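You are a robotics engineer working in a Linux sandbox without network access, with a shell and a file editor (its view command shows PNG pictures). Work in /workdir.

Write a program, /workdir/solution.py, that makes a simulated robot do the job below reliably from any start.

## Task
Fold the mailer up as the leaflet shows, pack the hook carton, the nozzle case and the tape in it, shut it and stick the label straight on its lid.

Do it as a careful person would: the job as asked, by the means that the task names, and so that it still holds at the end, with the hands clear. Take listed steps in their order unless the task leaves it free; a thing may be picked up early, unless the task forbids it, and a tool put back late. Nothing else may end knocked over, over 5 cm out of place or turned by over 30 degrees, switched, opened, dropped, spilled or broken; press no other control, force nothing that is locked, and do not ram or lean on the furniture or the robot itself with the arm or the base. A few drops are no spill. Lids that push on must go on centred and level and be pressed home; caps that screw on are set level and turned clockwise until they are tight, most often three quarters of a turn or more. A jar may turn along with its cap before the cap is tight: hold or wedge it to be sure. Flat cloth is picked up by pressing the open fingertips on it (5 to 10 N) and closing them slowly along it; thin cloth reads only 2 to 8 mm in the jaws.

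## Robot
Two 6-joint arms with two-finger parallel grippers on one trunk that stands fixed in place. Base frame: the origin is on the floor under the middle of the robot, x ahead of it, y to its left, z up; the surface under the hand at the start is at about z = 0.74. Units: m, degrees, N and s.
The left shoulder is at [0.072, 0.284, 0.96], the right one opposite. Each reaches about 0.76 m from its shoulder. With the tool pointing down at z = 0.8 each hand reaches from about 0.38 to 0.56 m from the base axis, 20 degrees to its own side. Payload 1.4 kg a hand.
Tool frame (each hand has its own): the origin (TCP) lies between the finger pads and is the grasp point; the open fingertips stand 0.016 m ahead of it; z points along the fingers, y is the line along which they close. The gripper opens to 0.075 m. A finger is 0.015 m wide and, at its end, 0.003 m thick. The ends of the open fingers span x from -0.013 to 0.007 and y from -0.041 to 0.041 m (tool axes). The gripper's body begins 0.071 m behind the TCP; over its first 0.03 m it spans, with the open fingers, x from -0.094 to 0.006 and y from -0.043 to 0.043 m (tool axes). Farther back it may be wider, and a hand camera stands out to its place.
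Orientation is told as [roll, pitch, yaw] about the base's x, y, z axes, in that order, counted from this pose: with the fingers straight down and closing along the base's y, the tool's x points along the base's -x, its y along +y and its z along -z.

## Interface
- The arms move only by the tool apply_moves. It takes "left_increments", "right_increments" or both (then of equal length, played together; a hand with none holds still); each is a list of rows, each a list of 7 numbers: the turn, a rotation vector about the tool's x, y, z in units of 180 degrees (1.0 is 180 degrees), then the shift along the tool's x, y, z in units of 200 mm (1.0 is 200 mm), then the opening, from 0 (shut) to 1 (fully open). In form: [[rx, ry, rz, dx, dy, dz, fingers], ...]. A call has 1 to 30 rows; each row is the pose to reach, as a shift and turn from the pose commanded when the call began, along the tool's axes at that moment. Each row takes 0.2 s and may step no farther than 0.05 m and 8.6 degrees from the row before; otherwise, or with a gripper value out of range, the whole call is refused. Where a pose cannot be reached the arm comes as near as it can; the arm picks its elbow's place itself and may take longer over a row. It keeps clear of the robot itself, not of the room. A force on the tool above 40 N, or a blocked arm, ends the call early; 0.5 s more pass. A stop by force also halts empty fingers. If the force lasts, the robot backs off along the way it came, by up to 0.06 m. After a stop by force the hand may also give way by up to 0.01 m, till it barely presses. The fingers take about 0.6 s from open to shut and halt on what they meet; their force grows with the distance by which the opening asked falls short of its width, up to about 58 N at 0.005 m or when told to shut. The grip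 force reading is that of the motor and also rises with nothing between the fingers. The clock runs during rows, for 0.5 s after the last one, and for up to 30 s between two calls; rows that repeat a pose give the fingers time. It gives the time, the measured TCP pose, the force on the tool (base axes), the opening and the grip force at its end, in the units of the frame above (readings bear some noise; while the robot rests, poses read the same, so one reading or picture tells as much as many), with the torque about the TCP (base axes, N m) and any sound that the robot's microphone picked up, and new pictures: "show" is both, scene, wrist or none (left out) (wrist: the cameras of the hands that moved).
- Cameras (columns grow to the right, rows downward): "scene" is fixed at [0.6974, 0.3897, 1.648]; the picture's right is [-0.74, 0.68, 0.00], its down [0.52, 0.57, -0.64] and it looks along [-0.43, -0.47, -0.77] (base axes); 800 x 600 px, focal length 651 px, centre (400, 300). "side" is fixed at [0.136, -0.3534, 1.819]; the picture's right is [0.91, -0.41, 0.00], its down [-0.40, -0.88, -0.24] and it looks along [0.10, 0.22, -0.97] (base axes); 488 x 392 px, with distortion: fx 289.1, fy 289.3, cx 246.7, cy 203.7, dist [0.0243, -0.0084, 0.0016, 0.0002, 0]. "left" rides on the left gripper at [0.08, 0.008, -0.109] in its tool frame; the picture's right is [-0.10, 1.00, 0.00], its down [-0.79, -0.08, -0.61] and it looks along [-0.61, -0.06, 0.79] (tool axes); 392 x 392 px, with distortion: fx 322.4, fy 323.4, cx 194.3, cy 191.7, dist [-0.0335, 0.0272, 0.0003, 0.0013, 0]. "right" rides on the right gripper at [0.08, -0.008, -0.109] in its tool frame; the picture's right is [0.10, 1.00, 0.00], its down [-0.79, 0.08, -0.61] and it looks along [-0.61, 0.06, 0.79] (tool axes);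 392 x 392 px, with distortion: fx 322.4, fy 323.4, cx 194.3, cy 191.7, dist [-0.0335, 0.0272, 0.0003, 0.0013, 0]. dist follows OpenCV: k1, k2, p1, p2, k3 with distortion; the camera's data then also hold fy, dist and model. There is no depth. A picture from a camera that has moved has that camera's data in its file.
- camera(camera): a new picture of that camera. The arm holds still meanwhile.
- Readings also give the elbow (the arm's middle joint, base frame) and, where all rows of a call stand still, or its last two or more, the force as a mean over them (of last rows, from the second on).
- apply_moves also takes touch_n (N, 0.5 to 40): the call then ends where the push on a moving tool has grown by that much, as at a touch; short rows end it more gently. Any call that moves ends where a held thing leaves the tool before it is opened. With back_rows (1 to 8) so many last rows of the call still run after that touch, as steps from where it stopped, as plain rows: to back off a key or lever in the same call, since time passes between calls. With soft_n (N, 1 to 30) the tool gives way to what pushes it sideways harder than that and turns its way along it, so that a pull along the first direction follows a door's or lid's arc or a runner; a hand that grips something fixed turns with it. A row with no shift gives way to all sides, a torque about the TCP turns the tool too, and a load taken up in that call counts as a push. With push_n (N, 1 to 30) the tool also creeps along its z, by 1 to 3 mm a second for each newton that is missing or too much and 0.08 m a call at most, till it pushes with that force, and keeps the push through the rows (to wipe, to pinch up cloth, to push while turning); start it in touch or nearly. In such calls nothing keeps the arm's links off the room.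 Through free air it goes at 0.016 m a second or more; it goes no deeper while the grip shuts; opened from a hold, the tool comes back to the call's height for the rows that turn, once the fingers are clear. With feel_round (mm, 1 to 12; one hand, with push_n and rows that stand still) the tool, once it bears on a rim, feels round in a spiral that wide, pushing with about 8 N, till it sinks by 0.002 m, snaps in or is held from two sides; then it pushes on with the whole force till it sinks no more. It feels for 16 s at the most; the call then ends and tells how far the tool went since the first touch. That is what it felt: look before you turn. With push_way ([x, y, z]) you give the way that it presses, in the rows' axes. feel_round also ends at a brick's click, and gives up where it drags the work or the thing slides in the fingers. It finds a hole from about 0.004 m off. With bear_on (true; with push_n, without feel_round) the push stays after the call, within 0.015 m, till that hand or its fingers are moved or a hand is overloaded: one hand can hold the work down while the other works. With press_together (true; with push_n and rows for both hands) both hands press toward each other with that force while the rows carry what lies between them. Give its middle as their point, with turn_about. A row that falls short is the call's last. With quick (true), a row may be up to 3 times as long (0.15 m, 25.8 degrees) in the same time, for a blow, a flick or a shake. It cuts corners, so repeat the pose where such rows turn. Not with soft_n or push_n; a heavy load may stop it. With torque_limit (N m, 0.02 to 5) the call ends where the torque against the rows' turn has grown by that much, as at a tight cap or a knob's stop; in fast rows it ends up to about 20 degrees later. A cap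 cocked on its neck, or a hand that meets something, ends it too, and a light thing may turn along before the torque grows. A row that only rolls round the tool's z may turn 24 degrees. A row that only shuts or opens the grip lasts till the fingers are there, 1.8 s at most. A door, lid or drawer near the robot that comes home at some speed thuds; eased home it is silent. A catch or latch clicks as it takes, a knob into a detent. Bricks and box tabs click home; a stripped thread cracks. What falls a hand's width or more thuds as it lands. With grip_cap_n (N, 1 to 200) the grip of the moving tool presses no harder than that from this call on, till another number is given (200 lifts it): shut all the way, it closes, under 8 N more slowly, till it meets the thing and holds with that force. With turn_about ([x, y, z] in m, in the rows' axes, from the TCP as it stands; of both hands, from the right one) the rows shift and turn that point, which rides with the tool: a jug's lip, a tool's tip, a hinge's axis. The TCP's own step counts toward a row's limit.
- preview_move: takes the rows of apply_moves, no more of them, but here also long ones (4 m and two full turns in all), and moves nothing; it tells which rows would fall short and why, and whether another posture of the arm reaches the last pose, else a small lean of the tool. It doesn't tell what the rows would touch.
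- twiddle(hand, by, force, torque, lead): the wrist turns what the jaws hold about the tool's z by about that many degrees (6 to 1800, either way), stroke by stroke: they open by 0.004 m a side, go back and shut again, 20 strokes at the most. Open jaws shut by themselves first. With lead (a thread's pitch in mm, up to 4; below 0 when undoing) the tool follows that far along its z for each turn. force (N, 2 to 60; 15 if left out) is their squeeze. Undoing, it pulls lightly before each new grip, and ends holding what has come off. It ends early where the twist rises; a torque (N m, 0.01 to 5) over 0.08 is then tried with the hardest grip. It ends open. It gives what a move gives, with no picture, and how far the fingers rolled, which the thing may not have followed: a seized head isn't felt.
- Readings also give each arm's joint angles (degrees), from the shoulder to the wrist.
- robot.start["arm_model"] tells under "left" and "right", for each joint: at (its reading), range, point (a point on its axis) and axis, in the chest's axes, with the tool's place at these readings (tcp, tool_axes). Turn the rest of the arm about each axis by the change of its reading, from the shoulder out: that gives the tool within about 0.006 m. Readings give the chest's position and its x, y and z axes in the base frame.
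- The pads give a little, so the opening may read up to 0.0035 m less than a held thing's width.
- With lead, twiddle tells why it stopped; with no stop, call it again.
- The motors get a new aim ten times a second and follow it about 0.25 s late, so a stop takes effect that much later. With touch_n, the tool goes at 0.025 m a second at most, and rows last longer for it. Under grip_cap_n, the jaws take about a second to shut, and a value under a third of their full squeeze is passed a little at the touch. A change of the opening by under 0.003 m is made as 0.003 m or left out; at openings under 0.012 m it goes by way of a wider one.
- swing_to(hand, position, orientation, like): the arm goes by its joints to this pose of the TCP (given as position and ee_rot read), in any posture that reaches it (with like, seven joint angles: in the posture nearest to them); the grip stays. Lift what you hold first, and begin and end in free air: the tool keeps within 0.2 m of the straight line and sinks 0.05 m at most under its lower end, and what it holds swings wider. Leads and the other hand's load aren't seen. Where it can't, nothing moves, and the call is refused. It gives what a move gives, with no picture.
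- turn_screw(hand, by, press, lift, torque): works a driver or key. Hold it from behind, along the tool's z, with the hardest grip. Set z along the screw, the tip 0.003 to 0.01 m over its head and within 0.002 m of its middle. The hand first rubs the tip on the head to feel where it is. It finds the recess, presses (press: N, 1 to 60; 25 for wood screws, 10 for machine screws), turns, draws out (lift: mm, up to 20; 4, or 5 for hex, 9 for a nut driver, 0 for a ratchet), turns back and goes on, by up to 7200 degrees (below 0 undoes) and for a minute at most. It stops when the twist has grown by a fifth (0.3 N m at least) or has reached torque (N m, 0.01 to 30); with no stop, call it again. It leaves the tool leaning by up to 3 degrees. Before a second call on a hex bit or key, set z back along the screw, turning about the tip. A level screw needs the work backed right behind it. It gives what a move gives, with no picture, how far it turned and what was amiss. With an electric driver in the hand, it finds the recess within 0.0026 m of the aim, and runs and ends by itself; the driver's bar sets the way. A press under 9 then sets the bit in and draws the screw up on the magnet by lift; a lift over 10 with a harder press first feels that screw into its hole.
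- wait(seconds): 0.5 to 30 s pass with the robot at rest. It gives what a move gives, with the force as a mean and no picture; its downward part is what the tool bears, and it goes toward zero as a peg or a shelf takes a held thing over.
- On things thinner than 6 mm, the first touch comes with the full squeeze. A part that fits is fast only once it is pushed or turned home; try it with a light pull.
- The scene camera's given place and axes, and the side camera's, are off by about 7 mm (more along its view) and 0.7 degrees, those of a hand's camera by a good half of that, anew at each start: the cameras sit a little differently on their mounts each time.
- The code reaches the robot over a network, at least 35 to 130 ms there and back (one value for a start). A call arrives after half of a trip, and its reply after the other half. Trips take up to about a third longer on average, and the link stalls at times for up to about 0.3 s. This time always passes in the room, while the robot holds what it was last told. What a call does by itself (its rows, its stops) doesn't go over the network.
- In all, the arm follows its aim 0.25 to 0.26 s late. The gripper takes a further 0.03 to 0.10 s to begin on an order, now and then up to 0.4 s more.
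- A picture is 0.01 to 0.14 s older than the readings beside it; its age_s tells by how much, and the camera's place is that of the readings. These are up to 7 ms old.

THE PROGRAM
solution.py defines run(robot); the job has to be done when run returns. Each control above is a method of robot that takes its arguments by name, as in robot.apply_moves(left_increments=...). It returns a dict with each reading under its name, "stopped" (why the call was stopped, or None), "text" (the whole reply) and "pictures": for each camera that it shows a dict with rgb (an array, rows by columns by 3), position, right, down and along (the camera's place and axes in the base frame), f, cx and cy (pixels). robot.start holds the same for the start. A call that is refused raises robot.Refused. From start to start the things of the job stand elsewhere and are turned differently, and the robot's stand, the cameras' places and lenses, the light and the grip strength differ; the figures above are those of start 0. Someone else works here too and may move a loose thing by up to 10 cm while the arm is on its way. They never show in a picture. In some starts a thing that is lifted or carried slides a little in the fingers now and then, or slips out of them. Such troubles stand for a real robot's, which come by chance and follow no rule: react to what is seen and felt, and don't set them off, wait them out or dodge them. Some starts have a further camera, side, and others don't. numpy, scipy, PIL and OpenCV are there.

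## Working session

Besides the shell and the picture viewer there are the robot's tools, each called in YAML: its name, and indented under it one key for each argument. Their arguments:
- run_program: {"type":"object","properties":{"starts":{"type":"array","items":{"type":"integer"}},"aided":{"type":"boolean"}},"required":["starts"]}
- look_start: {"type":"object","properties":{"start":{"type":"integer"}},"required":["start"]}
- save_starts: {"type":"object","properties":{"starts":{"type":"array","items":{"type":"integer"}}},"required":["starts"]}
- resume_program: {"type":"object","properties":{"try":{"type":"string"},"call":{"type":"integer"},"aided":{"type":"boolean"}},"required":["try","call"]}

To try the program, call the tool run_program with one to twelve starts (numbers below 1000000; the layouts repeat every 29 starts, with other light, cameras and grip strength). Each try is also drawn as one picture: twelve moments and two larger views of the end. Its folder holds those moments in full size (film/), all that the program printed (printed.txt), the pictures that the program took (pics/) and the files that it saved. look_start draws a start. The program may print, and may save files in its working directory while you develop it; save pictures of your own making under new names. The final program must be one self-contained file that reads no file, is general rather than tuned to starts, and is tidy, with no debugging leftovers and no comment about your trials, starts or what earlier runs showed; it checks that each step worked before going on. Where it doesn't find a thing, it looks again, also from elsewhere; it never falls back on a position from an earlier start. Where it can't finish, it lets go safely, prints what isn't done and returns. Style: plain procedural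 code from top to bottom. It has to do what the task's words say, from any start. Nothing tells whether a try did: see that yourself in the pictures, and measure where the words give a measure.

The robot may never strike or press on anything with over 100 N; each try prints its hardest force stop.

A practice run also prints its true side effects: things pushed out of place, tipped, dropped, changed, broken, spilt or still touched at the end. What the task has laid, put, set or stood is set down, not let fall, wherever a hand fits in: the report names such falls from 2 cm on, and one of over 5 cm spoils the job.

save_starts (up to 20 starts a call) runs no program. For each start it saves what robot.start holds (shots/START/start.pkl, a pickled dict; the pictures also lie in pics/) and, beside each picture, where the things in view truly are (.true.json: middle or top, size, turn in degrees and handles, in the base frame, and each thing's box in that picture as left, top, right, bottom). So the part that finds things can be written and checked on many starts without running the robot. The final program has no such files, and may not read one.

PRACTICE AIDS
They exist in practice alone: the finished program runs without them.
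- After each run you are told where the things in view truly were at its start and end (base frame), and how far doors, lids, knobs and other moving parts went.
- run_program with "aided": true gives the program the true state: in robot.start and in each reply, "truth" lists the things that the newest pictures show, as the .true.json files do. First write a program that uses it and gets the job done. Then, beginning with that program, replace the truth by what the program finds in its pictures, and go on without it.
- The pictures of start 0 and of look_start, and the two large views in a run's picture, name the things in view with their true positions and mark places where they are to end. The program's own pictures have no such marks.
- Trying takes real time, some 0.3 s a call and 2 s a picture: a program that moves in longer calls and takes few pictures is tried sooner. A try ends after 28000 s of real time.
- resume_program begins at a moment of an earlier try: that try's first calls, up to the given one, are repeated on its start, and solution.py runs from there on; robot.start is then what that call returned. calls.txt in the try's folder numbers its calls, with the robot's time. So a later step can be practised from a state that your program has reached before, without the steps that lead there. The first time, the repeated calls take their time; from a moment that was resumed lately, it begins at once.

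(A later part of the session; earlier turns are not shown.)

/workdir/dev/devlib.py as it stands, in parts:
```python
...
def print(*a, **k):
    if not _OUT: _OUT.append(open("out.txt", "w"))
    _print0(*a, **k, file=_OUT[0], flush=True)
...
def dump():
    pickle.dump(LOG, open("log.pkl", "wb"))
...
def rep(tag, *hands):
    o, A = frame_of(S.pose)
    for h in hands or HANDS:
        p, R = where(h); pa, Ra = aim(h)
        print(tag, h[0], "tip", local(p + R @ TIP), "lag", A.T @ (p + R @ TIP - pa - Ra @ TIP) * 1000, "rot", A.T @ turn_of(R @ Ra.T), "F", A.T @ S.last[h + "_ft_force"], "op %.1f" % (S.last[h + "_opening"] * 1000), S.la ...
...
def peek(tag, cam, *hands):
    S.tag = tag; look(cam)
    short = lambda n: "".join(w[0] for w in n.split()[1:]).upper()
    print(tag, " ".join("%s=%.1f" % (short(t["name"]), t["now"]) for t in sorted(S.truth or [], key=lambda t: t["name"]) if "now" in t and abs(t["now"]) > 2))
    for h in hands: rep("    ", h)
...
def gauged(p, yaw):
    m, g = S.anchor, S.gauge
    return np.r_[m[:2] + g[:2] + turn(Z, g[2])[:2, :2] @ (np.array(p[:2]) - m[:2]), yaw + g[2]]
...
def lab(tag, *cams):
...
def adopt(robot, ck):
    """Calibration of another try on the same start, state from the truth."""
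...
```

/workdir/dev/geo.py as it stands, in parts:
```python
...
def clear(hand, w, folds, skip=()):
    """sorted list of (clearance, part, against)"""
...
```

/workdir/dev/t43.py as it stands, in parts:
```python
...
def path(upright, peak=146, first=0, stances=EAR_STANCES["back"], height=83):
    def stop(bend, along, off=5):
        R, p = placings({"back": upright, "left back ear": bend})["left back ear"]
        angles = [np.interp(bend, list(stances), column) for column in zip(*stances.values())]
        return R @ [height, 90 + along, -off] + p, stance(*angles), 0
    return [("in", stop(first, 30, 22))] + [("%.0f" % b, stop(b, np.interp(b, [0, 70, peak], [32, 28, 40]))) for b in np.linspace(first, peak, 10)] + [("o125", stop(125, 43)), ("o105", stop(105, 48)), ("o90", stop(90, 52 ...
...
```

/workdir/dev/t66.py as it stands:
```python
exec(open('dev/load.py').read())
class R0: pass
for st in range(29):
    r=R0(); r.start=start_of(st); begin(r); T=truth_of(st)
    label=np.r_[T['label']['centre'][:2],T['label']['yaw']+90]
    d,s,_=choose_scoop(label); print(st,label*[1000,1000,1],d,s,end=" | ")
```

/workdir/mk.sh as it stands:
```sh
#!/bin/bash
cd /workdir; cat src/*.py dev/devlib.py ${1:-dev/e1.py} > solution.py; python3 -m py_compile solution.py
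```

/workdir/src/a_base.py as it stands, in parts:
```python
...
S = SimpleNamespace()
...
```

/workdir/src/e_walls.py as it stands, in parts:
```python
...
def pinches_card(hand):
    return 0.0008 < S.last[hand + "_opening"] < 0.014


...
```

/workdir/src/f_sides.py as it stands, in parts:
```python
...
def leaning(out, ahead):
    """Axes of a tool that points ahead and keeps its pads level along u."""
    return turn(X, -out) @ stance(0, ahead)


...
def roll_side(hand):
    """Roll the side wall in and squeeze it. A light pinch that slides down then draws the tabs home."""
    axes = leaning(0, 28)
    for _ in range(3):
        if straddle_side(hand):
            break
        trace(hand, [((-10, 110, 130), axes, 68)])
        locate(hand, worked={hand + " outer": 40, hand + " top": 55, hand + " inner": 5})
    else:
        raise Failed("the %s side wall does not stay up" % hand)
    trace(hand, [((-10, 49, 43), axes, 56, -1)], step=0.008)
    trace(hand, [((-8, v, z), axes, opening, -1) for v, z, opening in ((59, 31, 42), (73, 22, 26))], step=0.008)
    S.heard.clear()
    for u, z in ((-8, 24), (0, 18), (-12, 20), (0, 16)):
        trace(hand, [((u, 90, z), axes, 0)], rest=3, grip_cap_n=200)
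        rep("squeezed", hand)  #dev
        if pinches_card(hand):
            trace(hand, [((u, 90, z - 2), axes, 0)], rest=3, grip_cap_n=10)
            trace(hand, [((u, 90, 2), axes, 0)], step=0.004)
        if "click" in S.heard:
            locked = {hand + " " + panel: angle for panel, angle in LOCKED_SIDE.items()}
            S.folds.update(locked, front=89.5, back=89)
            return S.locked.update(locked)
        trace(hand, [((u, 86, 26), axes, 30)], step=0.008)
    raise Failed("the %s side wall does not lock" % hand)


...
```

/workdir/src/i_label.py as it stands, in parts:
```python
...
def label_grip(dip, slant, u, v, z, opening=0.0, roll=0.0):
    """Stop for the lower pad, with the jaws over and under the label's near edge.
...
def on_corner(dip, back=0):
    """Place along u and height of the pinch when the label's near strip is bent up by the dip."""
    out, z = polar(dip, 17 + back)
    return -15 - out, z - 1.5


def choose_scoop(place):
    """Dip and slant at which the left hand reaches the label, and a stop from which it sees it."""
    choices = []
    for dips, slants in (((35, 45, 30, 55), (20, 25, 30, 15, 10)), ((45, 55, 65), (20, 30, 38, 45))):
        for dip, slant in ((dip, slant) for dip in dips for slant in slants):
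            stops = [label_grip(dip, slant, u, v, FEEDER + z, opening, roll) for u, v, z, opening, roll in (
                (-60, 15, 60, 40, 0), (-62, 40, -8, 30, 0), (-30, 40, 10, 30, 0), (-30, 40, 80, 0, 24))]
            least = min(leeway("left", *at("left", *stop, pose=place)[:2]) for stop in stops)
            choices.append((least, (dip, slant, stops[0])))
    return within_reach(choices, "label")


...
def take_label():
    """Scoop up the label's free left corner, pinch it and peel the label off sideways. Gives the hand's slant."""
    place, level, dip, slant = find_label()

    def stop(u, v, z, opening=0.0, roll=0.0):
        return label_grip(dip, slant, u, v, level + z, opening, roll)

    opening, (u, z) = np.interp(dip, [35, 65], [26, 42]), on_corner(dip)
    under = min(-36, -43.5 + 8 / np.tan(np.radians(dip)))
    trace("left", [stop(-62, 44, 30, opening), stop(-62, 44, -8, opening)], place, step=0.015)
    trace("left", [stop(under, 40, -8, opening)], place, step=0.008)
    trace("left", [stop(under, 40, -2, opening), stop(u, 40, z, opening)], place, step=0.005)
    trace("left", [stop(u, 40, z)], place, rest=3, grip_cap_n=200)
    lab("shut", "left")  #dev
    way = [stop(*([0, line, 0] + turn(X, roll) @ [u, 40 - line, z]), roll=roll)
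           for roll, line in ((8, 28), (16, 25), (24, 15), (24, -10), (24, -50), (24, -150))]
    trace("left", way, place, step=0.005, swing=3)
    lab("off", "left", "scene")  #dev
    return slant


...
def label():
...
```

```bash
cd /workdir && cat > /tmp/p.py <<'EOF'
import sys; sys.path.insert(0,'dev'); from sub import sub
sub('i_label.py', '''np.interp(dip, [35, 65], [26, 42])''', '''np.interp(dip, [35, 55, 65], [26, 42, 56])''')
sub('i_label.py', '''    trace("left", [stop(u, 40, z)], place, rest=3, grip_cap_n=200)
''', '''    trace("left", [stop(u, 40, z, gap) for gap in (*np.arange(opening - 12, 18, -12), 0)], place, rest=3, grip_cap_n=200)
''')
sub('i_label.py', '''(24, -50), (24, -150))]''', '''(24, -50), (24, -270))]''')
sub('i_label.py', '''(-30, 40, 80, 0, 24))]''', '''(-30, 20, 135, 0, 24))]''')
EOF
python3 /tmp/p.py; python3 dev/t66.py; cat > dev/e7.py <<'EOF'
def run(robot):
    global trace
    try:
        adopt(robot, "154_start178/ck_6.pkl")
        place = gauged([0.286, 0.363], 11); level = 74.5
        dip, slant = 65, 45; u, z = on_corner(dip)
        def stop(u, v, z, opening=0.0, roll=0.0):
            return label_grip(dip, slant, u, v, level + z, opening, roll)
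        trace("left", [stop(u - 2, 40, z + 3, 14), stop(u, 40, z + 3, 28), stop(u, 40, z + 3, 42), stop(u, 40, z + 3, 56), stop(-42, 40, -4, 56), stop(-65, 44, -5, 56), stop(-65, 44, 50, 56)], place, step=0.005)
        lab("back", "left")
        t0 = trace
        def trace(hand, *a, **k):
            r = t0(hand, *a, **k)
            if hand == "left": rep("  tr", hand)
            return r
        label()
    except Exception:
        import traceback; print(traceback.format_exc())
    finally: dump()
EOF
./mk.sh dev/e7.py
```

```text
0 [340. 284.  -8.] 35 25 | 1 [423. 315. -27.] 35 20 | 2 [363. 265. -17.] 35 20 | 3 [387. 372. -30.] 35 20 | 4 [286. 362.  11.] 55 45 | 5 [369. 402.  -9.] 35 20 | 6 [386. 368. -26.] 35 20 | 7 [419. 359.   4.] 35 20 | 8 [407. 303.  14.] 35 25 | 9 [523. 370.  -2.] 35 20 | 10 [461. 259. -11.] 35 20 | 11 [305. 425.  -2.] 35 20 | 12 [334. 300.  25.] 65 30 | 13 [415. 241.   1.] 35 20 | 14 [444. 428.   3.] 35 20 | 15 [442. 261.  -3.] 35 20 | 16 [538. 352.   7.] 35 20 | 17 [444. 465. -21.] 35 20 | 18 [450. 412.   6.] 35 20 | 19 [382. 388.  -8.] 35 20 | 20 [330. 310. -11.] 35 25 | 21 [331. 307. -32.] 35 20 | 22 [414. 471.  -5.] 35 20 | 23 [335. 407.  19.] 35 30 | 24 [428. 386. -24.] 35 20 | 25 [370. 380.  -7.] 35 20 | 26 [461. 378.  15.] 35 20 | 27 [332. 389.  -7.] 35 20 | 28 [349. 374.   2.] 35 20 | 
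```

resume_program:
  try: "152_start178"
  call: 600
  aided: true

```text
start 178: the program ran to its end; ended at 863 s after 48 calls; force stops 0; side effects: none; picture: runs/158_start178/film.png
truly, at the start (base frame, m): mailer middle [0.266, -0.078, 0.741], turned -96.0 degrees; hook carton middle [0.383, -0.309, 0.752], turned -15.0 degrees; mailer inside top [0.27, -0.079, 0.743], turned -96.0 degrees; nozzle case middle [0.358, -0.384, 0.752], turned -25.0 degrees; tape middle [0.332, -0.46, 0.752], turned 161.0 degrees; label middle [0.286, 0.363, 0.815], turned -79.0 degrees; mailer left outer wall middle [0.279, 0.047, 0.741], turned to -0.0 degrees (shut 90.0, open 0.0); mailer left back ear middle [0.362, 0.027, 0.741], turned to 0.0 degrees (shut 90.0, open 0.0); mailer left wall top middle [0.282, 0.083, 0.741], turned to 0.0 degrees (shut 90.0, open 0.0); mailer left front ear middle [0.193, 0.043, 0.741], turned to -0.0 degrees (shut 90.0, open 0.0); mailer back wall middle [0.352, -0.087, 0.741], turned to -0.0 degrees (shut 90.0, open 0.0); mailer front wall middle [0.18, -0.07, 0.741], turned to 0.0 degrees (shut 90.0, open 0.0); mailer left inner wall middle [0.286, 0.118, 0.741], turned to 0.0 degrees (shut 90.0, open 0.0); mailer left lid wing middle [0.447, 0.011, 0.741], turned to 0.0 degrees (shut 90.0, open 0.0); mailer lid middle [0.437, -0.095, 0.741], turned to -0.0 degrees (shut 90.0, open 0.0); mailer right outer wall middle [0.254, -0.204, 0.741], turned to -0.0 degrees (shut 90.0, open 0.0)
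truly, at the end (base frame, m): label middle [0.416, -0.039, 0.806], turned -107.0 degrees; label feeder middle [0.324, 0.37, 0.777], turned -79.0 degrees; order tray middle [0.358, -0.384, 0.746], turned -19.0 degrees; mailer right wall top middle [0.395, -0.11, 0.806], turned to 92.9 degrees (shut 90.0, open 0.0); mailer right outer wall middle [0.394, -0.113, 0.774], turned to 89.6 degrees (shut 90.0, open 0.0); mailer right inner wall middle [0.396, -0.106, 0.774], turned to 86.4 degrees (shut 90.0, open 0.0); mailer left wall top middle [0.451, 0.061, 0.807], turned to 81.4 degrees (shut 90.0, open 0.0); mailer left outer wall middle [0.452, 0.064, 0.774], turned to 89.6 degrees (shut 90.0, open 0.0); mailer lid middle [0.423, -0.024, 0.804], turned to 91.4 degrees (shut 90.0, open 0.0); mailer front wall middle [0.371, -0.007, 0.774], turned to 89.3 degrees (shut 90.0, open 0.0)
truly, parts that move: mailer left outer wall turns from 90 (shut) to 0 (open) degrees: -0 at the start, -0 to 90.4 on the way, 89.6 at the end; mailer left back ear turns from 90 (shut) to 0 (open) degrees: 0 at the start, 0 to 0 on the way, 0 at the end; mailer left wall top turns from 90 (shut) to 0 (open) degrees: 0 at the start, 0 to 81.4 on the way, 81.4 at the end; mailer left front ear turns from 90 (shut) to 0 (open) degrees: -0 at the start, -0 to -0 on the way, -0 at the end; mailer back wall turns from 90 (shut) to 0 (open) degrees: -0 at the start, -0 to 91.2 on the way, 91.1 at the end; mailer front wall turns from 90 (shut) to 0 (open) degrees: 0 at the start, 0 to 89.3 on the way, 89.3 at the end; mailer left inner wall turns from 90 (shut) to 0 (open) degrees: 0 at the start, 0 to 98 on the way, 97.9 at the end; mailer left lid wing turns from 90 (shut) to 0 (open) degrees: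 0 at the start, 0 to 89.2 on the way, 89.1 at the end
```

```bash
cd /workdir; cat runs/158_start178/out.txt | cut -c1-200
```

```text
adopt TRUE None FW=89 LOW=90 LWT=81 L=91 RIW=86 ROW=90 RWT=93
adopted l tip [-273.3  352.    93.5] lag [-0. -0. -0.] rot [0. 0. 0.] F [-3.1  3.8  4.6] op 0.0 
adopted r tip [ -20.  -385.8  215.2] lag [-0. -0.  0.] rot [0. 0. 0.] F [-0.4  0.5  0.2] op 74.7 
back ([0.286, 0.363, 0.815], -79.0, 0, [0.814, 0.816])
search label 0.88
label 0.54 share 0.58 level 74.5 [-0.2 -0.5 -0.5] 65 45
  spot error [-1.1 -0.3] -0
  tr l tip [-286.5  353.3   72.5] lag [ 0.6  1.9 -5.8] rot [ 1.5 -0.3 -0.1] F [-0.5 -1.2  1.1] op 56.1 
  tr l tip [-266.3  359.8   72.3] lag [-0.8  1.8 -6.1] rot [ 1.6 -0.1 -0.3] F [ 0.3 -1.6  1.1] op 56.1 
  tr l tip [-250.8  367.7   95.6] lag [-0.9  1.7 -6.1] rot [ 1.5  0.1 -0.4] F [-0.6 -0.4 -2.1] op 56.1 
  tr l tip [-272.6  356.1   88.6] lag [-0.1  1.7 -1.3] rot [ 1.  -0.8  0.3] F [-6.1  5.1  6.8] op 0.0 
shut ([0.29, 0.363, 0.829], -79.0, 0, [0.814, 0.844])
  tr l tip [-258.3  324.3  206.5] lag [-0.9 -0.7 -8.1] rot [ 1.5  0.2 -0.1] F [-0.4  0.5 -0.8] op 0.0 
off ([0.271, 0.337, 0.906], -82.0, 74, [0.845, 0.966])
  tr l tip [-27.8  19.8  85.6] lag [ 2.9 -0.2  1.6] rot [ 0.5 -4.  -1.1] F [-2.9  1.6 10.3] op 0.0 
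label error [-4.6  0.6 -0.4] share 1.00 [ 3.2 -4.3 -0.5  0.4  0.2 -1.5]
    TRUE label [ -2.4 -17.4  13. ] yaw 0 tilt 9 z [67. 90.] lid 91.3
  tr l tip [-24.1  18.3  86. ] lag [ 2.3 -0.9  2. ] rot [ 0.3 -4.  -1.6] F [-4.   0.6  8.4] op 0.0 
label error [-2.5  0.6  0.3] share 1.00 [ 4.9 -5.1 -1.1  0.2  0.4 -2.2]
    TRUE label [ -1.6 -16.6  13. ] yaw 1 tilt 10 z [68. 91.] lid 91.3
  tr l tip [-22.1  17.9  86. ] lag [ 1.6 -0.9  2. ] rot [ 0.3 -4.  -1.3] F [-3.8  1.3  7.9] op 0.0 
label error [-1.2  0.8  0.4] share 0.94 [ 5.9 -5.6 -1.   0.2  0.3 -2.4]
    TRUE label [  0.6 -16.9  13. ] yaw 1 tilt 10 z [68. 91.] lid 91.3
pinned r tip [ 32.9 -38.9  68.1] lag [0.9 1.1 3.6] rot [0.2 0.3 0.2] F [ 1.5 -3.  10.4] op 0.0 
pinned TRUE label [  0.3 -16.   13. ] yaw -0 tilt 14 z [66. 91.] lid 91.4
  tr l tip [-19.3  16.6  91.5] lag [ 1.4 -2.2  7.3] rot [-0.3 -5.2 -2.3] F [-7.1  2.7 11.1] op 11.5 
  tr l tip [-54.1  20.9  89.5] lag [  1.3   2.1 -12.7] rot [ 1.4 -1.  -0. ] F [ 0.3  0.8 -2.6] op 12.1 
free TRUE label [ -0.8 -15.8   2. ] yaw 1 tilt 4 z [66. 70.] lid 91.4
  tr l tip [-56.   59.7 136.6] lag [ -0.5   1.  -14.1] rot [ 1.5 -0.1  0.1] F [ 0.6 -0.7 -3.9] op 12.1 
label:8 c656 t858 (417 -21 -18) moved 6 -4 -2 err [-0.5 -0.4 -0.1] tilt 0.3 sh 0.93 
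label error [-1.   5.5  1.2] share 0.96 [-1.5 -0.3  3.5  0.3  0.1  0.2]
    TRUE label [ -0.8 -15.8   0. ] yaw 1 tilt 3 z [64. 68.] lid 91.4
```

```bash
cd /workdir && cat > dev/e7.py <<'EOF'
def run(robot):
    try:
        print(robot.start["text"][:300])
        adopt(robot, "154_start177/ck_2.pkl")
        hand, axes = "right", leaning(0, 28)
        def pk(tag):
            peek(tag, "right", hand); peek("   ", "scene"); peek("   ", "side")
        pk("begin")
        for u, z in ((-8, 24), (0, 18), (-12, 20)):
            trace(hand, [((u, 90, z), axes, 0)], rest=3, grip_cap_n=200); pk("squeezed")
            if pinches_card(hand):
                trace(hand, [((u, 90, z - 2), axes, 0)], rest=3, grip_cap_n=10)
                trace(hand, [((u, 90, 2), axes, 0)], step=0.004); pk("slid")
            trace(hand, [((u, 86, 26), axes, 30)], step=0.008); pk("open")
            if "click" in S.heard: break
    except Exception:
        import traceback; print(traceback.format_exc())
    finally: dump()
EOF
./mk.sh dev/e7.py
```

```text
(no output)
```

resume_program:
  try: "152_start177"
  call: 338
  aided: true

```text
start 177: the program ran to its end; ended at 484 s after 46 calls; force stops 0; side effects: order box left front ear is still touched; order box left back ear is still touched; order box left side is still touched; picture: runs/159_start177/film.png
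truly, at the start (base frame, m): mailer middle [0.383, 0.001, 0.741], turned -93.0 degrees; hook carton middle [0.496, -0.47, 0.752], turned -171.0 degrees; mailer inside top [0.387, 0.001, 0.743], turned -93.0 degrees; nozzle case middle [0.489, -0.391, 0.752], turned 179.0 degrees; tape middle [0.483, -0.311, 0.752], turned 5.0 degrees; label middle [0.387, 0.372, 0.815], turned -120.0 degrees; label feeder middle [0.419, 0.353, 0.777], turned -120.0 degrees; mailer left inner wall middle [0.392, 0.198, 0.741], turned to 0.0 degrees (shut 90.0, open 0.0); mailer left wall top middle [0.39, 0.162, 0.741], turned to 0.0 degrees (shut 90.0, open 0.0); mailer left front ear middle [0.303, 0.118, 0.741], turned to -0.0 degrees (shut 90.0, open 0.0); order tray middle [0.489, -0.391, 0.746], turned -175.0 degrees; mailer left outer wall middle [0.388, 0.127, 0.741], turned to -0.0 degrees (shut 90.0, open 0.0); mailer right inner wall middle [0.374, -0.196, 0.741], turned to 0.0 degrees (shut 90.0, open 0.0); mailer left back ear middle [0.473, 0.11, 0.741], turned to 0.0 degrees (shut 90.0, open 0.0)
truly, at the end (base frame, m): mailer middle [0.402, -0.085, 0.741], turned -88.0 degrees; hook carton middle [0.496, -0.47, 0.752], turned -171.0 degrees; nozzle case middle [0.489, -0.391, 0.752], turned 179.0 degrees; tape middle [0.483, -0.311, 0.752], turned 5.0 degrees; label middle [0.387, 0.372, 0.815], turned -120.0 degrees; mailer right front ear middle [0.373, -0.176, 0.774], turned to 89.5 degrees (shut 90.0, open 0.0); mailer right inner wall middle [0.405, -0.171, 0.776], turned to 103.1 degrees (shut 90.0, open 0.0); mailer right outer wall middle [0.405, -0.179, 0.774], turned to 89.9 degrees (shut 90.0, open 0.0); mailer left outer wall middle [0.399, 0.036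, 0.759], turned to 31.8 degrees (shut 90.0, open 0.0); mailer left front ear middle [0.369, 0.004, 0.774], turned to 90.5 degrees (shut 90.0, open 0.0); mailer left back ear middle [0.43, 0.005, 0.772], turned to 90.5 degrees (shut 90.0, open 0.0); mailer right wall top middle [0.405, -0.175, 0.807], turned to 76.1 degrees (shut 90.0, open 0.0); mailer left wall top middle [0.398, 0.066, 0.778], turned to 5.5 degrees (shut 90.0, open 0.0); mailer front wall middle [0.347, -0.087, 0.774], turned to 87.4 degrees (shut 90.0, open 0.0); mailer left inner wall middle [0.398, 0.093, 0.8], turned to 1.9 degrees (shut 90.0, open 0.0); mailer back wall middle [0.456, -0.084, 0.774], turned to 91.2 degrees (shut 90.0, open 0.0)
truly, parts that move: mailer left inner wall turns from 90 (shut) to 0 (open) degrees: 0 at the start, 0 to 14.2 on the way, 1.9 at the end; mailer left wall top turns from 90 (shut) to 0 (open) degrees: 0 at the start, 0 to 18.2 on the way, 5.5 at the end; mailer left front ear turns from 90 (shut) to 0 (open) degrees: -0 at the start, -0 to 141.1 on the way, 90.5 at the end; mailer left outer wall turns from 90 (shut) to 0 (open) degrees: -0 at the start, -0 to 92.4 on the way, 31.8 at the end; mailer right inner wall turns from 90 (shut) to 0 (open) degrees: 0 at the start, 0 to 109.5 on the way, 103.1 at the end; mailer left back ear turns from 90 (shut) to 0 (open) degrees: 0 at the start, -1.2 to 134.3 on the way, 90.5 at the end; mailer right wall top turns from 90 (shut) to 0 (open) degrees: 0 at the start, 0 to 76.5 on the way, 76.1 at the end; mailer right outer wall turns from 90 (shut) to 0 (open) degrees: -0 at the start, -0 to 91.9 on the way, 89.9 at the end
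```

```bash
cd /workdir; cat runs/159_start177/out.txt | cut -c1-200
```

```text
t: 461.1
left_position: [0.3962, 0.0074, 0.754]
left_ee_rot: [1.6, -37.7, -1.2]
left_ft_force: [0.6, -0.9, 14.5]
left_mean force: [0.48, -0.77, 14.29]
left_wrist_torque: [0.07, -0.02, 0.03]
left_opening: 0.0027
left_grip_force: 9.8
left_joint angles: [47.7, 40.6, 0.0, 109.3, 3.2, 117.6, 40.3]
left_e
adopt TRUE (array([401., -86., 741.]), 1.0, 0) BW=91 FW=87 LBE=90 LFE=90 LIW=2 LOW=31 LWT=6 RBE=90 RFE=90 RIW=109 RLW=-15 ROW=90 RWT=71
adopted l tip [ 4.6 90.   3.8] lag [-0. -0.  0.] rot [0. 0. 0.] F [ 0.6 -0.9 14.5] op 2.7 
adopted r tip [ -5.6 -90.8  23.3] lag [ 0. -0. -0.] rot [0. 0. 0.] F [-2.9 -1.5  1.7] op 9.0 
begin BW=91.2 FW=87.2 LBE=89.9 LFE=90.1 LOW=30.7 LWT=5.5 RFE=89.5 RIW=109.1 ROW=90.0 RWT=70.9
     r tip [ -5.6 -90.8  23.3] lag [ 0. -0. -0.] rot [0. 0. 0.] F [-2.9 -1.5  1.7] op 9.0 
    BW=91.2 FW=87.2 LBE=89.9 LFE=90.1 LOW=30.7 LWT=5.5 RFE=89.5 RIW=109.1 ROW=90.0 RWT=70.9
    BW=91.2 FW=87.2 LBE=89.9 LFE=90.1 LOW=30.7 LWT=5.5 RFE=89.5 RIW=109.1 ROW=90.0 RWT=70.9
squeezed BW=91.2 FW=87.2 LBE=89.9 LFE=90.1 LOW=30.7 LWT=5.5 RFE=89.5 RIW=109.5 ROW=90.0 RWT=70.6
     r tip [ -6.6 -89.8  23.2] lag [ 1.4  0.2 -0.8] rot [ 0.1 -0.6 -0.2] F [0.6 0.7 0.2] op 8.4 
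    BW=91.2 FW=87.2 LBE=89.9 LFE=90.1 LOW=30.7 LWT=5.5 RFE=89.5 RIW=109.5 ROW=90.0 RWT=70.6
    BW=91.2 FW=87.2 LBE=89.9 LFE=90.1 LOW=30.7 LWT=5.5 RFE=89.5 RIW=109.5 ROW=90.0 RWT=70.6
slid BW=91.2 FW=87.2 LBE=89.9 LFE=90.1 LOW=30.7 LWT=5.5 RFE=89.6 RIW=105.8 ROW=90.1 RWT=74.4
     r tip [ -2.5 -91.    5.7] lag [ 5.5 -1.   3.7] rot [-0.  -1.7 -0.4] F [-2.9 -0.5 14.3] op 9.5 
    BW=91.2 FW=87.2 LBE=89.9 LFE=90.1 LOW=30.7 LWT=5.5 RFE=89.6 RIW=105.8 ROW=90.1 RWT=74.4
    BW=91.2 FW=87.2 LBE=89.9 LFE=90.1 LOW=30.7 LWT=5.5 RFE=89.6 RIW=105.8 ROW=90.1 RWT=74.4
open BW=91.2 FW=87.3 LBE=90.0 LFE=90.1 LOW=30.7 LWT=5.5 RFE=89.5 RIW=105.1 ROW=89.9 RWT=74.0
     r tip [ -9.7 -86.5  24.2] lag [-1.7 -0.5 -1.8] rot [-0.2  0.2  0.2] F [ 0.9 -0.9 -2.8] op 30.0 
    BW=91.2 FW=87.3 LBE=90.0 LFE=90.1 LOW=30.7 LWT=5.5 RFE=89.5 RIW=105.1 ROW=89.9 RWT=74.0
    BW=91.2 FW=87.3 LBE=90.0 LFE=90.1 LOW=30.7 LWT=5.5 RFE=89.5 RIW=105.1 ROW=89.9 RWT=74.0
squeezed BW=91.2 FW=87.2 LBE=91.2 LFE=91.0 LOW=31.8 LWT=5.5 RFE=89.8 RIW=105.9 ROW=90.3 RWT=74.3
     r tip [ -3.9 -90.9  20.6] lag [-3.9 -0.9  2.6] rot [-0.6  0.3  0.8] F [-12.2  -1.4  22.7] op 8.4 
    BW=91.2 FW=87.2 LBE=91.2 LFE=91.0 LOW=31.8 LWT=5.5 RFE=89.8 RIW=105.9 ROW=90.3 RWT=74.3
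    BW=91.2 FW=87.2 LBE=91.2 LFE=91.0 LOW=31.8 LWT=5.5 RFE=89.8 RIW=105.9 ROW=90.3 RWT=74.3
slid BW=91.2 FW=87.3 LBE=91.1 LFE=91.0 LOW=31.8 LWT=5.5 RFE=89.6 RIW=105.5 ROW=90.1 RWT=74.7
     r tip [  1.5 -90.3   4.2] lag [ 1.5 -0.3  2.2] rot [-0.2 -0.5  0.7] F [-3.2 -1.8 14.1] op 9.5 
    BW=91.2 FW=87.3 LBE=91.1 LFE=91.0 LOW=31.8 LWT=5.5 RFE=89.6 RIW=105.5 ROW=90.1 RWT=74.7
    BW=91.2 FW=87.3 LBE=91.1 LFE=90.9 LOW=31.8 LWT=5.5 RFE=89.6 RIW=105.5 ROW=90.1 RWT=74.7
open BW=91.2 FW=87.3 LBE=91.0 LFE=90.8 LOW=31.8 LWT=5.5 RFE=89.5 RIW=104.6 ROW=90.0 RWT=74.6
     r tip [ -1.8 -88.8  23.4] lag [-1.8 -2.8 -2.6] rot [-0.2  0.1  0.1] F [-0.3 -1.1 -2.7] op 30.2 
    BW=91.2 FW=87.3 LBE=91.0 LFE=90.8 LOW=31.8 LWT=5.5 RFE=89.5 RIW=104.6 ROW=90.0 RWT=74.6
    BW=91.2 FW=87.3 LBE=91.0 LFE=90.8 LOW=31.8 LWT=5.5 RFE=89.5 RIW=104.6 ROW=90.0 RWT=74.6
squeezed BW=91.2 FW=87.3 LBE=90.5 LFE=90.5 LOW=31.8 LWT=5.5 RFE=89.5 RIW=106.0 ROW=89.9 RWT=74.2
     r tip [ -5.2 -89.1  22.5] lag [6.8 0.9 2.5] rot [ 0.2 -1.9  0.3] F [4.  1.1 2.7] op 8.4 
    BW=91.2 FW=87.3 LBE=90.5 LFE=90.4 LOW=31.8 LWT=5.5 RFE=89.5 RIW=106.0 ROW=89.9 RWT=74.2
    BW=91.2 FW=87.3 LBE=90.5 LFE=90.4 LOW=31.8 LWT=5.5 RFE=89.5 RIW=106.0 ROW=89.9 RWT=74.2
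slid BW=91.2 FW=87.3 LBE=90.5 LFE=90.5 LOW=31.8 LWT=5.5 RFE=89.5 RIW=103.8 ROW=90.0 RWT=76.4
     r tip [ -2.2 -89.6   7.1] lag [9.8 0.4 5.1] rot [ 0.  -2.7  0.4] F [-2.6 -2.2 13.2] op 9.5 
    BW=91.2 FW=87.3 LBE=90.5 LFE=90.5 LOW=31.8 LWT=5.5 RFE=89.5 RIW=103.8 ROW=90.0 RWT=76.5
    BW=91.2 FW=87.3 LBE=90.5 LFE=90.5 LOW=31.8 LWT=5.5 RFE=89.5 RIW=103.8 ROW=90.0 RWT=76.5
open BW=91.2 FW=87.4 LBE=90.5 LFE=90.5 LOW=31.8 LWT=5.5 RFE=89.5 RIW=103.1 ROW=89.9 RWT=76.1
     r tip [-14.  -87.6  23.2] lag [-2.  -1.6 -2.8] rot [-0.2  0.2  0.3] F [ 1.7  0.5 -2.5] op 30.2 
    BW=91.2 FW=87.4 LBE=90.5 LFE=90.5 LOW=31.8 LWT=5.5 RFE=89.5 RIW=103.1 ROW=89.9 RWT=76.1
    BW=91.2 FW=87.4 LBE=90.5 LFE=90.5 LOW=31.8 LWT=5.5 RFE=89.5 RIW=103.1 ROW=89.9 RWT=76.1
```

```bash
cd /workdir && cat > dev/e7.py <<'EOF'
def run(robot):
    try:
        adopt(robot, "154_start177/ck_2.pkl")
        hand, axes = "right", leaning(0, 28)
        def pk(tag):
            peek(tag, "right", hand)
        for u, z, cap in ((0, 18, 10), (-12, 22, 17), (0, 22, 23), (-8, 22, 27)):
            trace(hand, [((u, 90, z), axes, 0)], rest=3, grip_cap_n=200); pk("squeezed")
            if pinches_card(hand):
                trace(hand, [((u, 90, z - 2), axes, 0)], rest=3, grip_cap_n=cap)
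                trace(hand, [((u, 90, 2), axes, 0)], step=0.004); pk("slid")
            trace(hand, [((u, 86, 26), axes, 30)], step=0.008); pk("open")
    except Exception:
        import traceback; print(traceback.format_exc())
    finally: dump()
EOF
./mk.sh dev/e7.py
```

```text
(no output)
```

resume_program:
  try: "152_start177"
  call: 338
  aided: true

```text
start 177: the program ran to its end; ended at 488 s after 32 calls; force stops 0; side effects: order box is still touched; order box left front ear is still touched; order box left back ear is still touched; order box left side is still touched; picture: runs/160_start177/film.png
truly, at the start (base frame, m): mailer middle [0.383, 0.001, 0.741], turned -93.0 degrees; hook carton middle [0.496, -0.47, 0.752], turned -171.0 degrees; mailer inside top [0.387, 0.001, 0.743], turned -93.0 degrees; nozzle case middle [0.489, -0.391, 0.752], turned 179.0 degrees; tape middle [0.483, -0.311, 0.752], turned 5.0 degrees; label middle [0.387, 0.372, 0.815], turned -120.0 degrees; label feeder middle [0.419, 0.353, 0.777], turned -120.0 degrees; mailer left inner wall middle [0.392, 0.198, 0.741], turned to 0.0 degrees (shut 90.0, open 0.0); mailer left wall top middle [0.39, 0.162, 0.741], turned to 0.0 degrees (shut 90.0, open 0.0); mailer left front ear middle [0.303, 0.118, 0.741], turned to -0.0 degrees (shut 90.0, open 0.0); order tray middle [0.489, -0.391, 0.746], turned -175.0 degrees; mailer left outer wall middle [0.388, 0.127, 0.741], turned to -0.0 degrees (shut 90.0, open 0.0); mailer right inner wall middle [0.374, -0.196, 0.741], turned to 0.0 degrees (shut 90.0, open 0.0); mailer left back ear middle [0.473, 0.11, 0.741], turned to 0.0 degrees (shut 90.0, open 0.0)
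truly, at the end (base frame, m): mailer middle [0.403, -0.085, 0.742], turned -88.0 degrees; hook carton middle [0.496, -0.47, 0.752], turned -171.0 degrees; nozzle case middle [0.489, -0.391, 0.752], turned 179.0 degrees; tape middle [0.483, -0.311, 0.752], turned 5.0 degrees; label middle [0.387, 0.372, 0.815], turned -120.0 degrees; mailer right front ear middle [0.374, -0.176, 0.774], turned to 89.8 degrees (shut 90.0, open 0.0); mailer right inner wall middle [0.405, -0.171, 0.776], turned to 100.3 degrees (shut 90.0, open 0.0); mailer right outer wall middle [0.406, -0.178, 0.774], turned to 90.3 degrees (shut 90.0, open 0.0); mailer left outer wall middle [0.399, 0.036, 0.759], turned to 31.9 degrees (shut 90.0, open 0.0); mailer left front ear middle [0.369, 0.003, 0.774], turned to 90.6 degrees (shut 90.0, open 0.0); mailer left back ear middle [0.43, 0.005, 0.772], turned to 90.7 degrees (shut 90.0, open 0.0); mailer right wall top middle [0.405, -0.175, 0.807], turned to 79.0 degrees (shut 90.0, open 0.0); mailer left wall top middle [0.398, 0.066, 0.778], turned to 5.5 degrees (shut 90.0, open 0.0); mailer front wall middle [0.347, -0.087, 0.774], turned to 87.6 degrees (shut 90.0, open 0.0); mailer left inner wall middle [0.397, 0.093, 0.8], turned to 1.9 degrees (shut 90.0, open 0.0); mailer back wall middle [0.456, -0.084, 0.774], turned to 91.2 degrees (shut 90.0, open 0.0)
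truly, parts that move: mailer left inner wall turns from 90 (shut) to 0 (open) degrees: 0 at the start, 0 to 1.9 on the way, 1.9 at the end; mailer left wall top turns from 90 (shut) to 0 (open) degrees: 0 at the start, 0 to 5.5 on the way, 5.5 at the end; mailer left front ear turns from 90 (shut) to 0 (open) degrees: -0 at the start, -0 to 91.6 on the way, 90.6 at the end; mailer left outer wall turns from 90 (shut) to 0 (open) degrees: -0 at the start, -0 to 31.9 on the way, 31.9 at the end; mailer right inner wall turns from 90 (shut) to 0 (open) degrees: 0 at the start, 0 to 109.1 on the way, 100.3 at the end; mailer left back ear turns from 90 (shut) to 0 (open) degrees: 0 at the start, 0 to 91.9 on the way, 90.7 at the end; mailer right outer wall turns from 90 (shut) to 0 (open) degrees: 90 at the start, 89.7 to 90.3 on the way, 90.3 at the end; mailer right front ear turns from 90 (shut) to 0 (open) degrees: 89.5 at the start, 89.5 to 89.9 on the way, 89.8 at the end
```

```bash
cd /workdir; cat runs/160_start177/out.txt | sed 's/BW=.*RFE=[0-9.]* //' | cut -c1-150
```

```text
adopt TRUE (array([401., -86., 741.]), 1.0, 0) RIW=109 ROW=90 RWT=71
adopted l tip [ 4.6 90.   3.8] lag [-0. -0.  0.] rot [0. 0. 0.] F [ 0.6 -0.9 14.5] op 2.7 
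adopted r tip [ -5.6 -90.8  23.3] lag [ 0. -0. -0.] rot [0. 0. 0.] F [-2.9 -1.5  1.7] op 9.0 
squeezed RIW=109.1 ROW=90.2 RWT=71.0
     r tip [ -3.8 -91.8  21.1] lag [-3.8 -1.8  3.1] rot [-0.4  0.2  0. ] F [-12.5  -3.5  27.1] op 8.4 
slid RIW=106.7 ROW=90.1 RWT=73.5
     r tip [  1.8 -91.2   4.8] lag [ 1.8 -1.2  2.8] rot [-0.2 -0.8  0.1] F [-4.4 -0.9 13.2] op 9.2 
open RIW=106.0 ROW=89.9 RWT=73.1
     r tip [ -2.5 -86.8  23.5] lag [-2.5 -0.8 -2.5] rot [-0.2  0.1  0.1] F [-1.2 -0.4 -1.7] op 30.0 
squeezed RIW=107.3 ROW=90.1 RWT=72.9
     r tip [ -5.7 -89.8  23.8] lag [6.3 0.2 1.8] rot [-0.  -1.6 -0.4] F [5.4 0.7 2.8] op 8.4 
SOUND heard: click, click
slid RIW=100.7 ROW=90.3 RWT=79.7
     r tip [ -1.8 -91.4   9.8] lag [10.2 -1.4  7.8] rot [-0.5 -2.8 -0.6] F [-7.5 -3.2 23.7] op 9.2  heard: click, click
open RIW=100.4 ROW=89.7 RWT=78.9
     r tip [-14.6 -88.5  22.9] lag [-2.6 -2.5 -3.1] rot [-0.5  0.2  0. ] F [-0.3  0.8 -2.5] op 30.0 
squeezed RIW=101.3 ROW=90.0 RWT=79.1
     r tip [ -4.8 -91.3  21.6] lag [-4.8 -1.3 -0.4] rot [-0.1  0.6  1. ] F [-8.8 -0.6 12.6] op 8.6 
slid RIW=101.2 ROW=90.3 RWT=79.2
     r tip [ -1.1 -91.1   6.9] lag [-1.1 -1.1  4.9] rot [-0.7 -0.1  0.9] F [-9.9 -2.5 29.3] op 9.2 
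open RIW=100.3 ROW=90.2 RWT=79.0
     r tip [ -2.  -88.1  22.7] lag [-2.  -2.1 -3.3] rot [-0.2  0.1  0.3] F [ 0.6  0.  -1.7] op 30.2 
squeezed RIW=101.3 ROW=89.8 RWT=79.0
     r tip [ -6.9 -89.6  21.6] lag [ 1.1  0.4 -0.4] rot [-0.  -0.5  0.5] F [3.7 1.  2.9] op 8.6 
slid RIW=101.2 ROW=90.3 RWT=79.1
     r tip [ -6.4 -91.6   8.4] lag [ 1.6 -1.6  6.4] rot [-0.9 -0.7  0.5] F [-12.2  -1.9  34.4] op 9.0 
open RIW=100.3 ROW=90.3 RWT=79.0
     r tip [-10.2 -87.1  23.4] lag [-2.2 -1.1 -2.6] rot [-0.3  0.3  0.5] F [ 0.7 -0.8 -1.7] op 30.0 
```

```bash
cd /workdir && grep -h "^SOUND" runs/1[1-5]*/out.txt | sort | uniq -c; cat > /tmp/p.py <<'EOF'
import sys; sys.path.insert(0,'dev'); from sub import sub
sub('f_sides.py', '''    trace(hand, [((-10, 49, 43), axes, 56, -1)], step=0.008)
''', '''    S.heard.clear()
    trace(hand, [((-10, 49, 43), axes, 56, -1)], step=0.008)
''')
sub('f_sides.py', '''    S.heard.clear()
    for u, z in ((-8, 24), (0, 18), (-12, 20), (0, 16)):
''', '''    for u, z, pinch in ((-8, 24, 12), (0, 18, 14), (-12, 22, 19), (0, 22, 24), (-8, 22, 26)):
''')
sub('f_sides.py', '''axes, 0)], rest=3, grip_cap_n=10)''', '''axes, 0)], rest=3, grip_cap_n=pinch)''')
sub('f_sides.py', '''A light pinch that slides down then draws the tabs home."""''', '''A pinch that slides down, firmer each time, then draws the tabs home."""''')
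EOF
python3 /tmp/p.py; grep -B2 -A3 "^SOUND heard: click$" runs/1[2-5]*/out.txt | cut -c1-190 | head -30; cat dev/pr.sh dev/e6.py
```

```text
    128 SOUND heard: click, click
      2 SOUND heard: thud
#!/bin/bash
d=$(ls -d /workdir/runs/${1} /workdir/runs/${1}_* 2>/dev/null | tail -1)
grep -v "^ *grip " $d/out.txt | sed 's/LIW=[0-9.]* //; s/RIW=[0-9.]* //; s/LWT=[0-9.]* //; s/RWT=[0-9.]* *//; s/LOW=[0-9.]* //; s/ROW=[0-9.]* *//; s/[LR][FB]E=90[.0?]* //g; s/[LR]O=90?* //g; s/[LR]T=8[01]?* //g; s/[LR]I=9[89]?* //g; s/  */ /g' | cut -c1-140
def run(robot):
    if int(robot.start["right_position"][0] * 1e4) % 3 == 0: robot.start["pictures"].pop("side", None); print("NO SIDE")
    chain(robot)
```

```bash
cd /workdir && cp -r src src_161 && cat rel.sh mk.sh && ./rel.sh && python -m py_compile solution.py && wc solution.py src/* && cat dev/e4.py dev/e6.py
```

```text
#!/bin/bash
cd /workdir; cat src/*.py | grep -v '#dev$' > solution.py; python3 -m py_compile solution.py
#!/bin/bash
cd /workdir; cat src/*.py dev/devlib.py ${1:-dev/e1.py} > solution.py; python3 -m py_compile solution.py
  2071  13408  96808 solution.py
   285   1692  11922 src/a_base.py
   253   1740  12877 src/b_cam.py
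   114    696   4704 src/c_frame.py
    49    381   2749 src/d_model.py
   238   1714  12994 src/d_see.py
   121    949   6622 src/d_spot.py
   135    826   6429 src/d_z_place.py
   104    658   4798 src/e_walls.py
   255   1549  11064 src/f_sides.py
   191   1363   9074 src/g_pack.py
   184    969   7487 src/h_lid.py
   152    961   6764 src/i_label.py
    29    134   1181 src/z_run.py
  4181  27040 195473 total
def run(robot):
    chain(robot)
def run(robot):
    if int(robot.start["right_position"][0] * 1e4) % 3 == 0: robot.start["pictures"].pop("side", None); print("NO SIDE")
    chain(robot)
```

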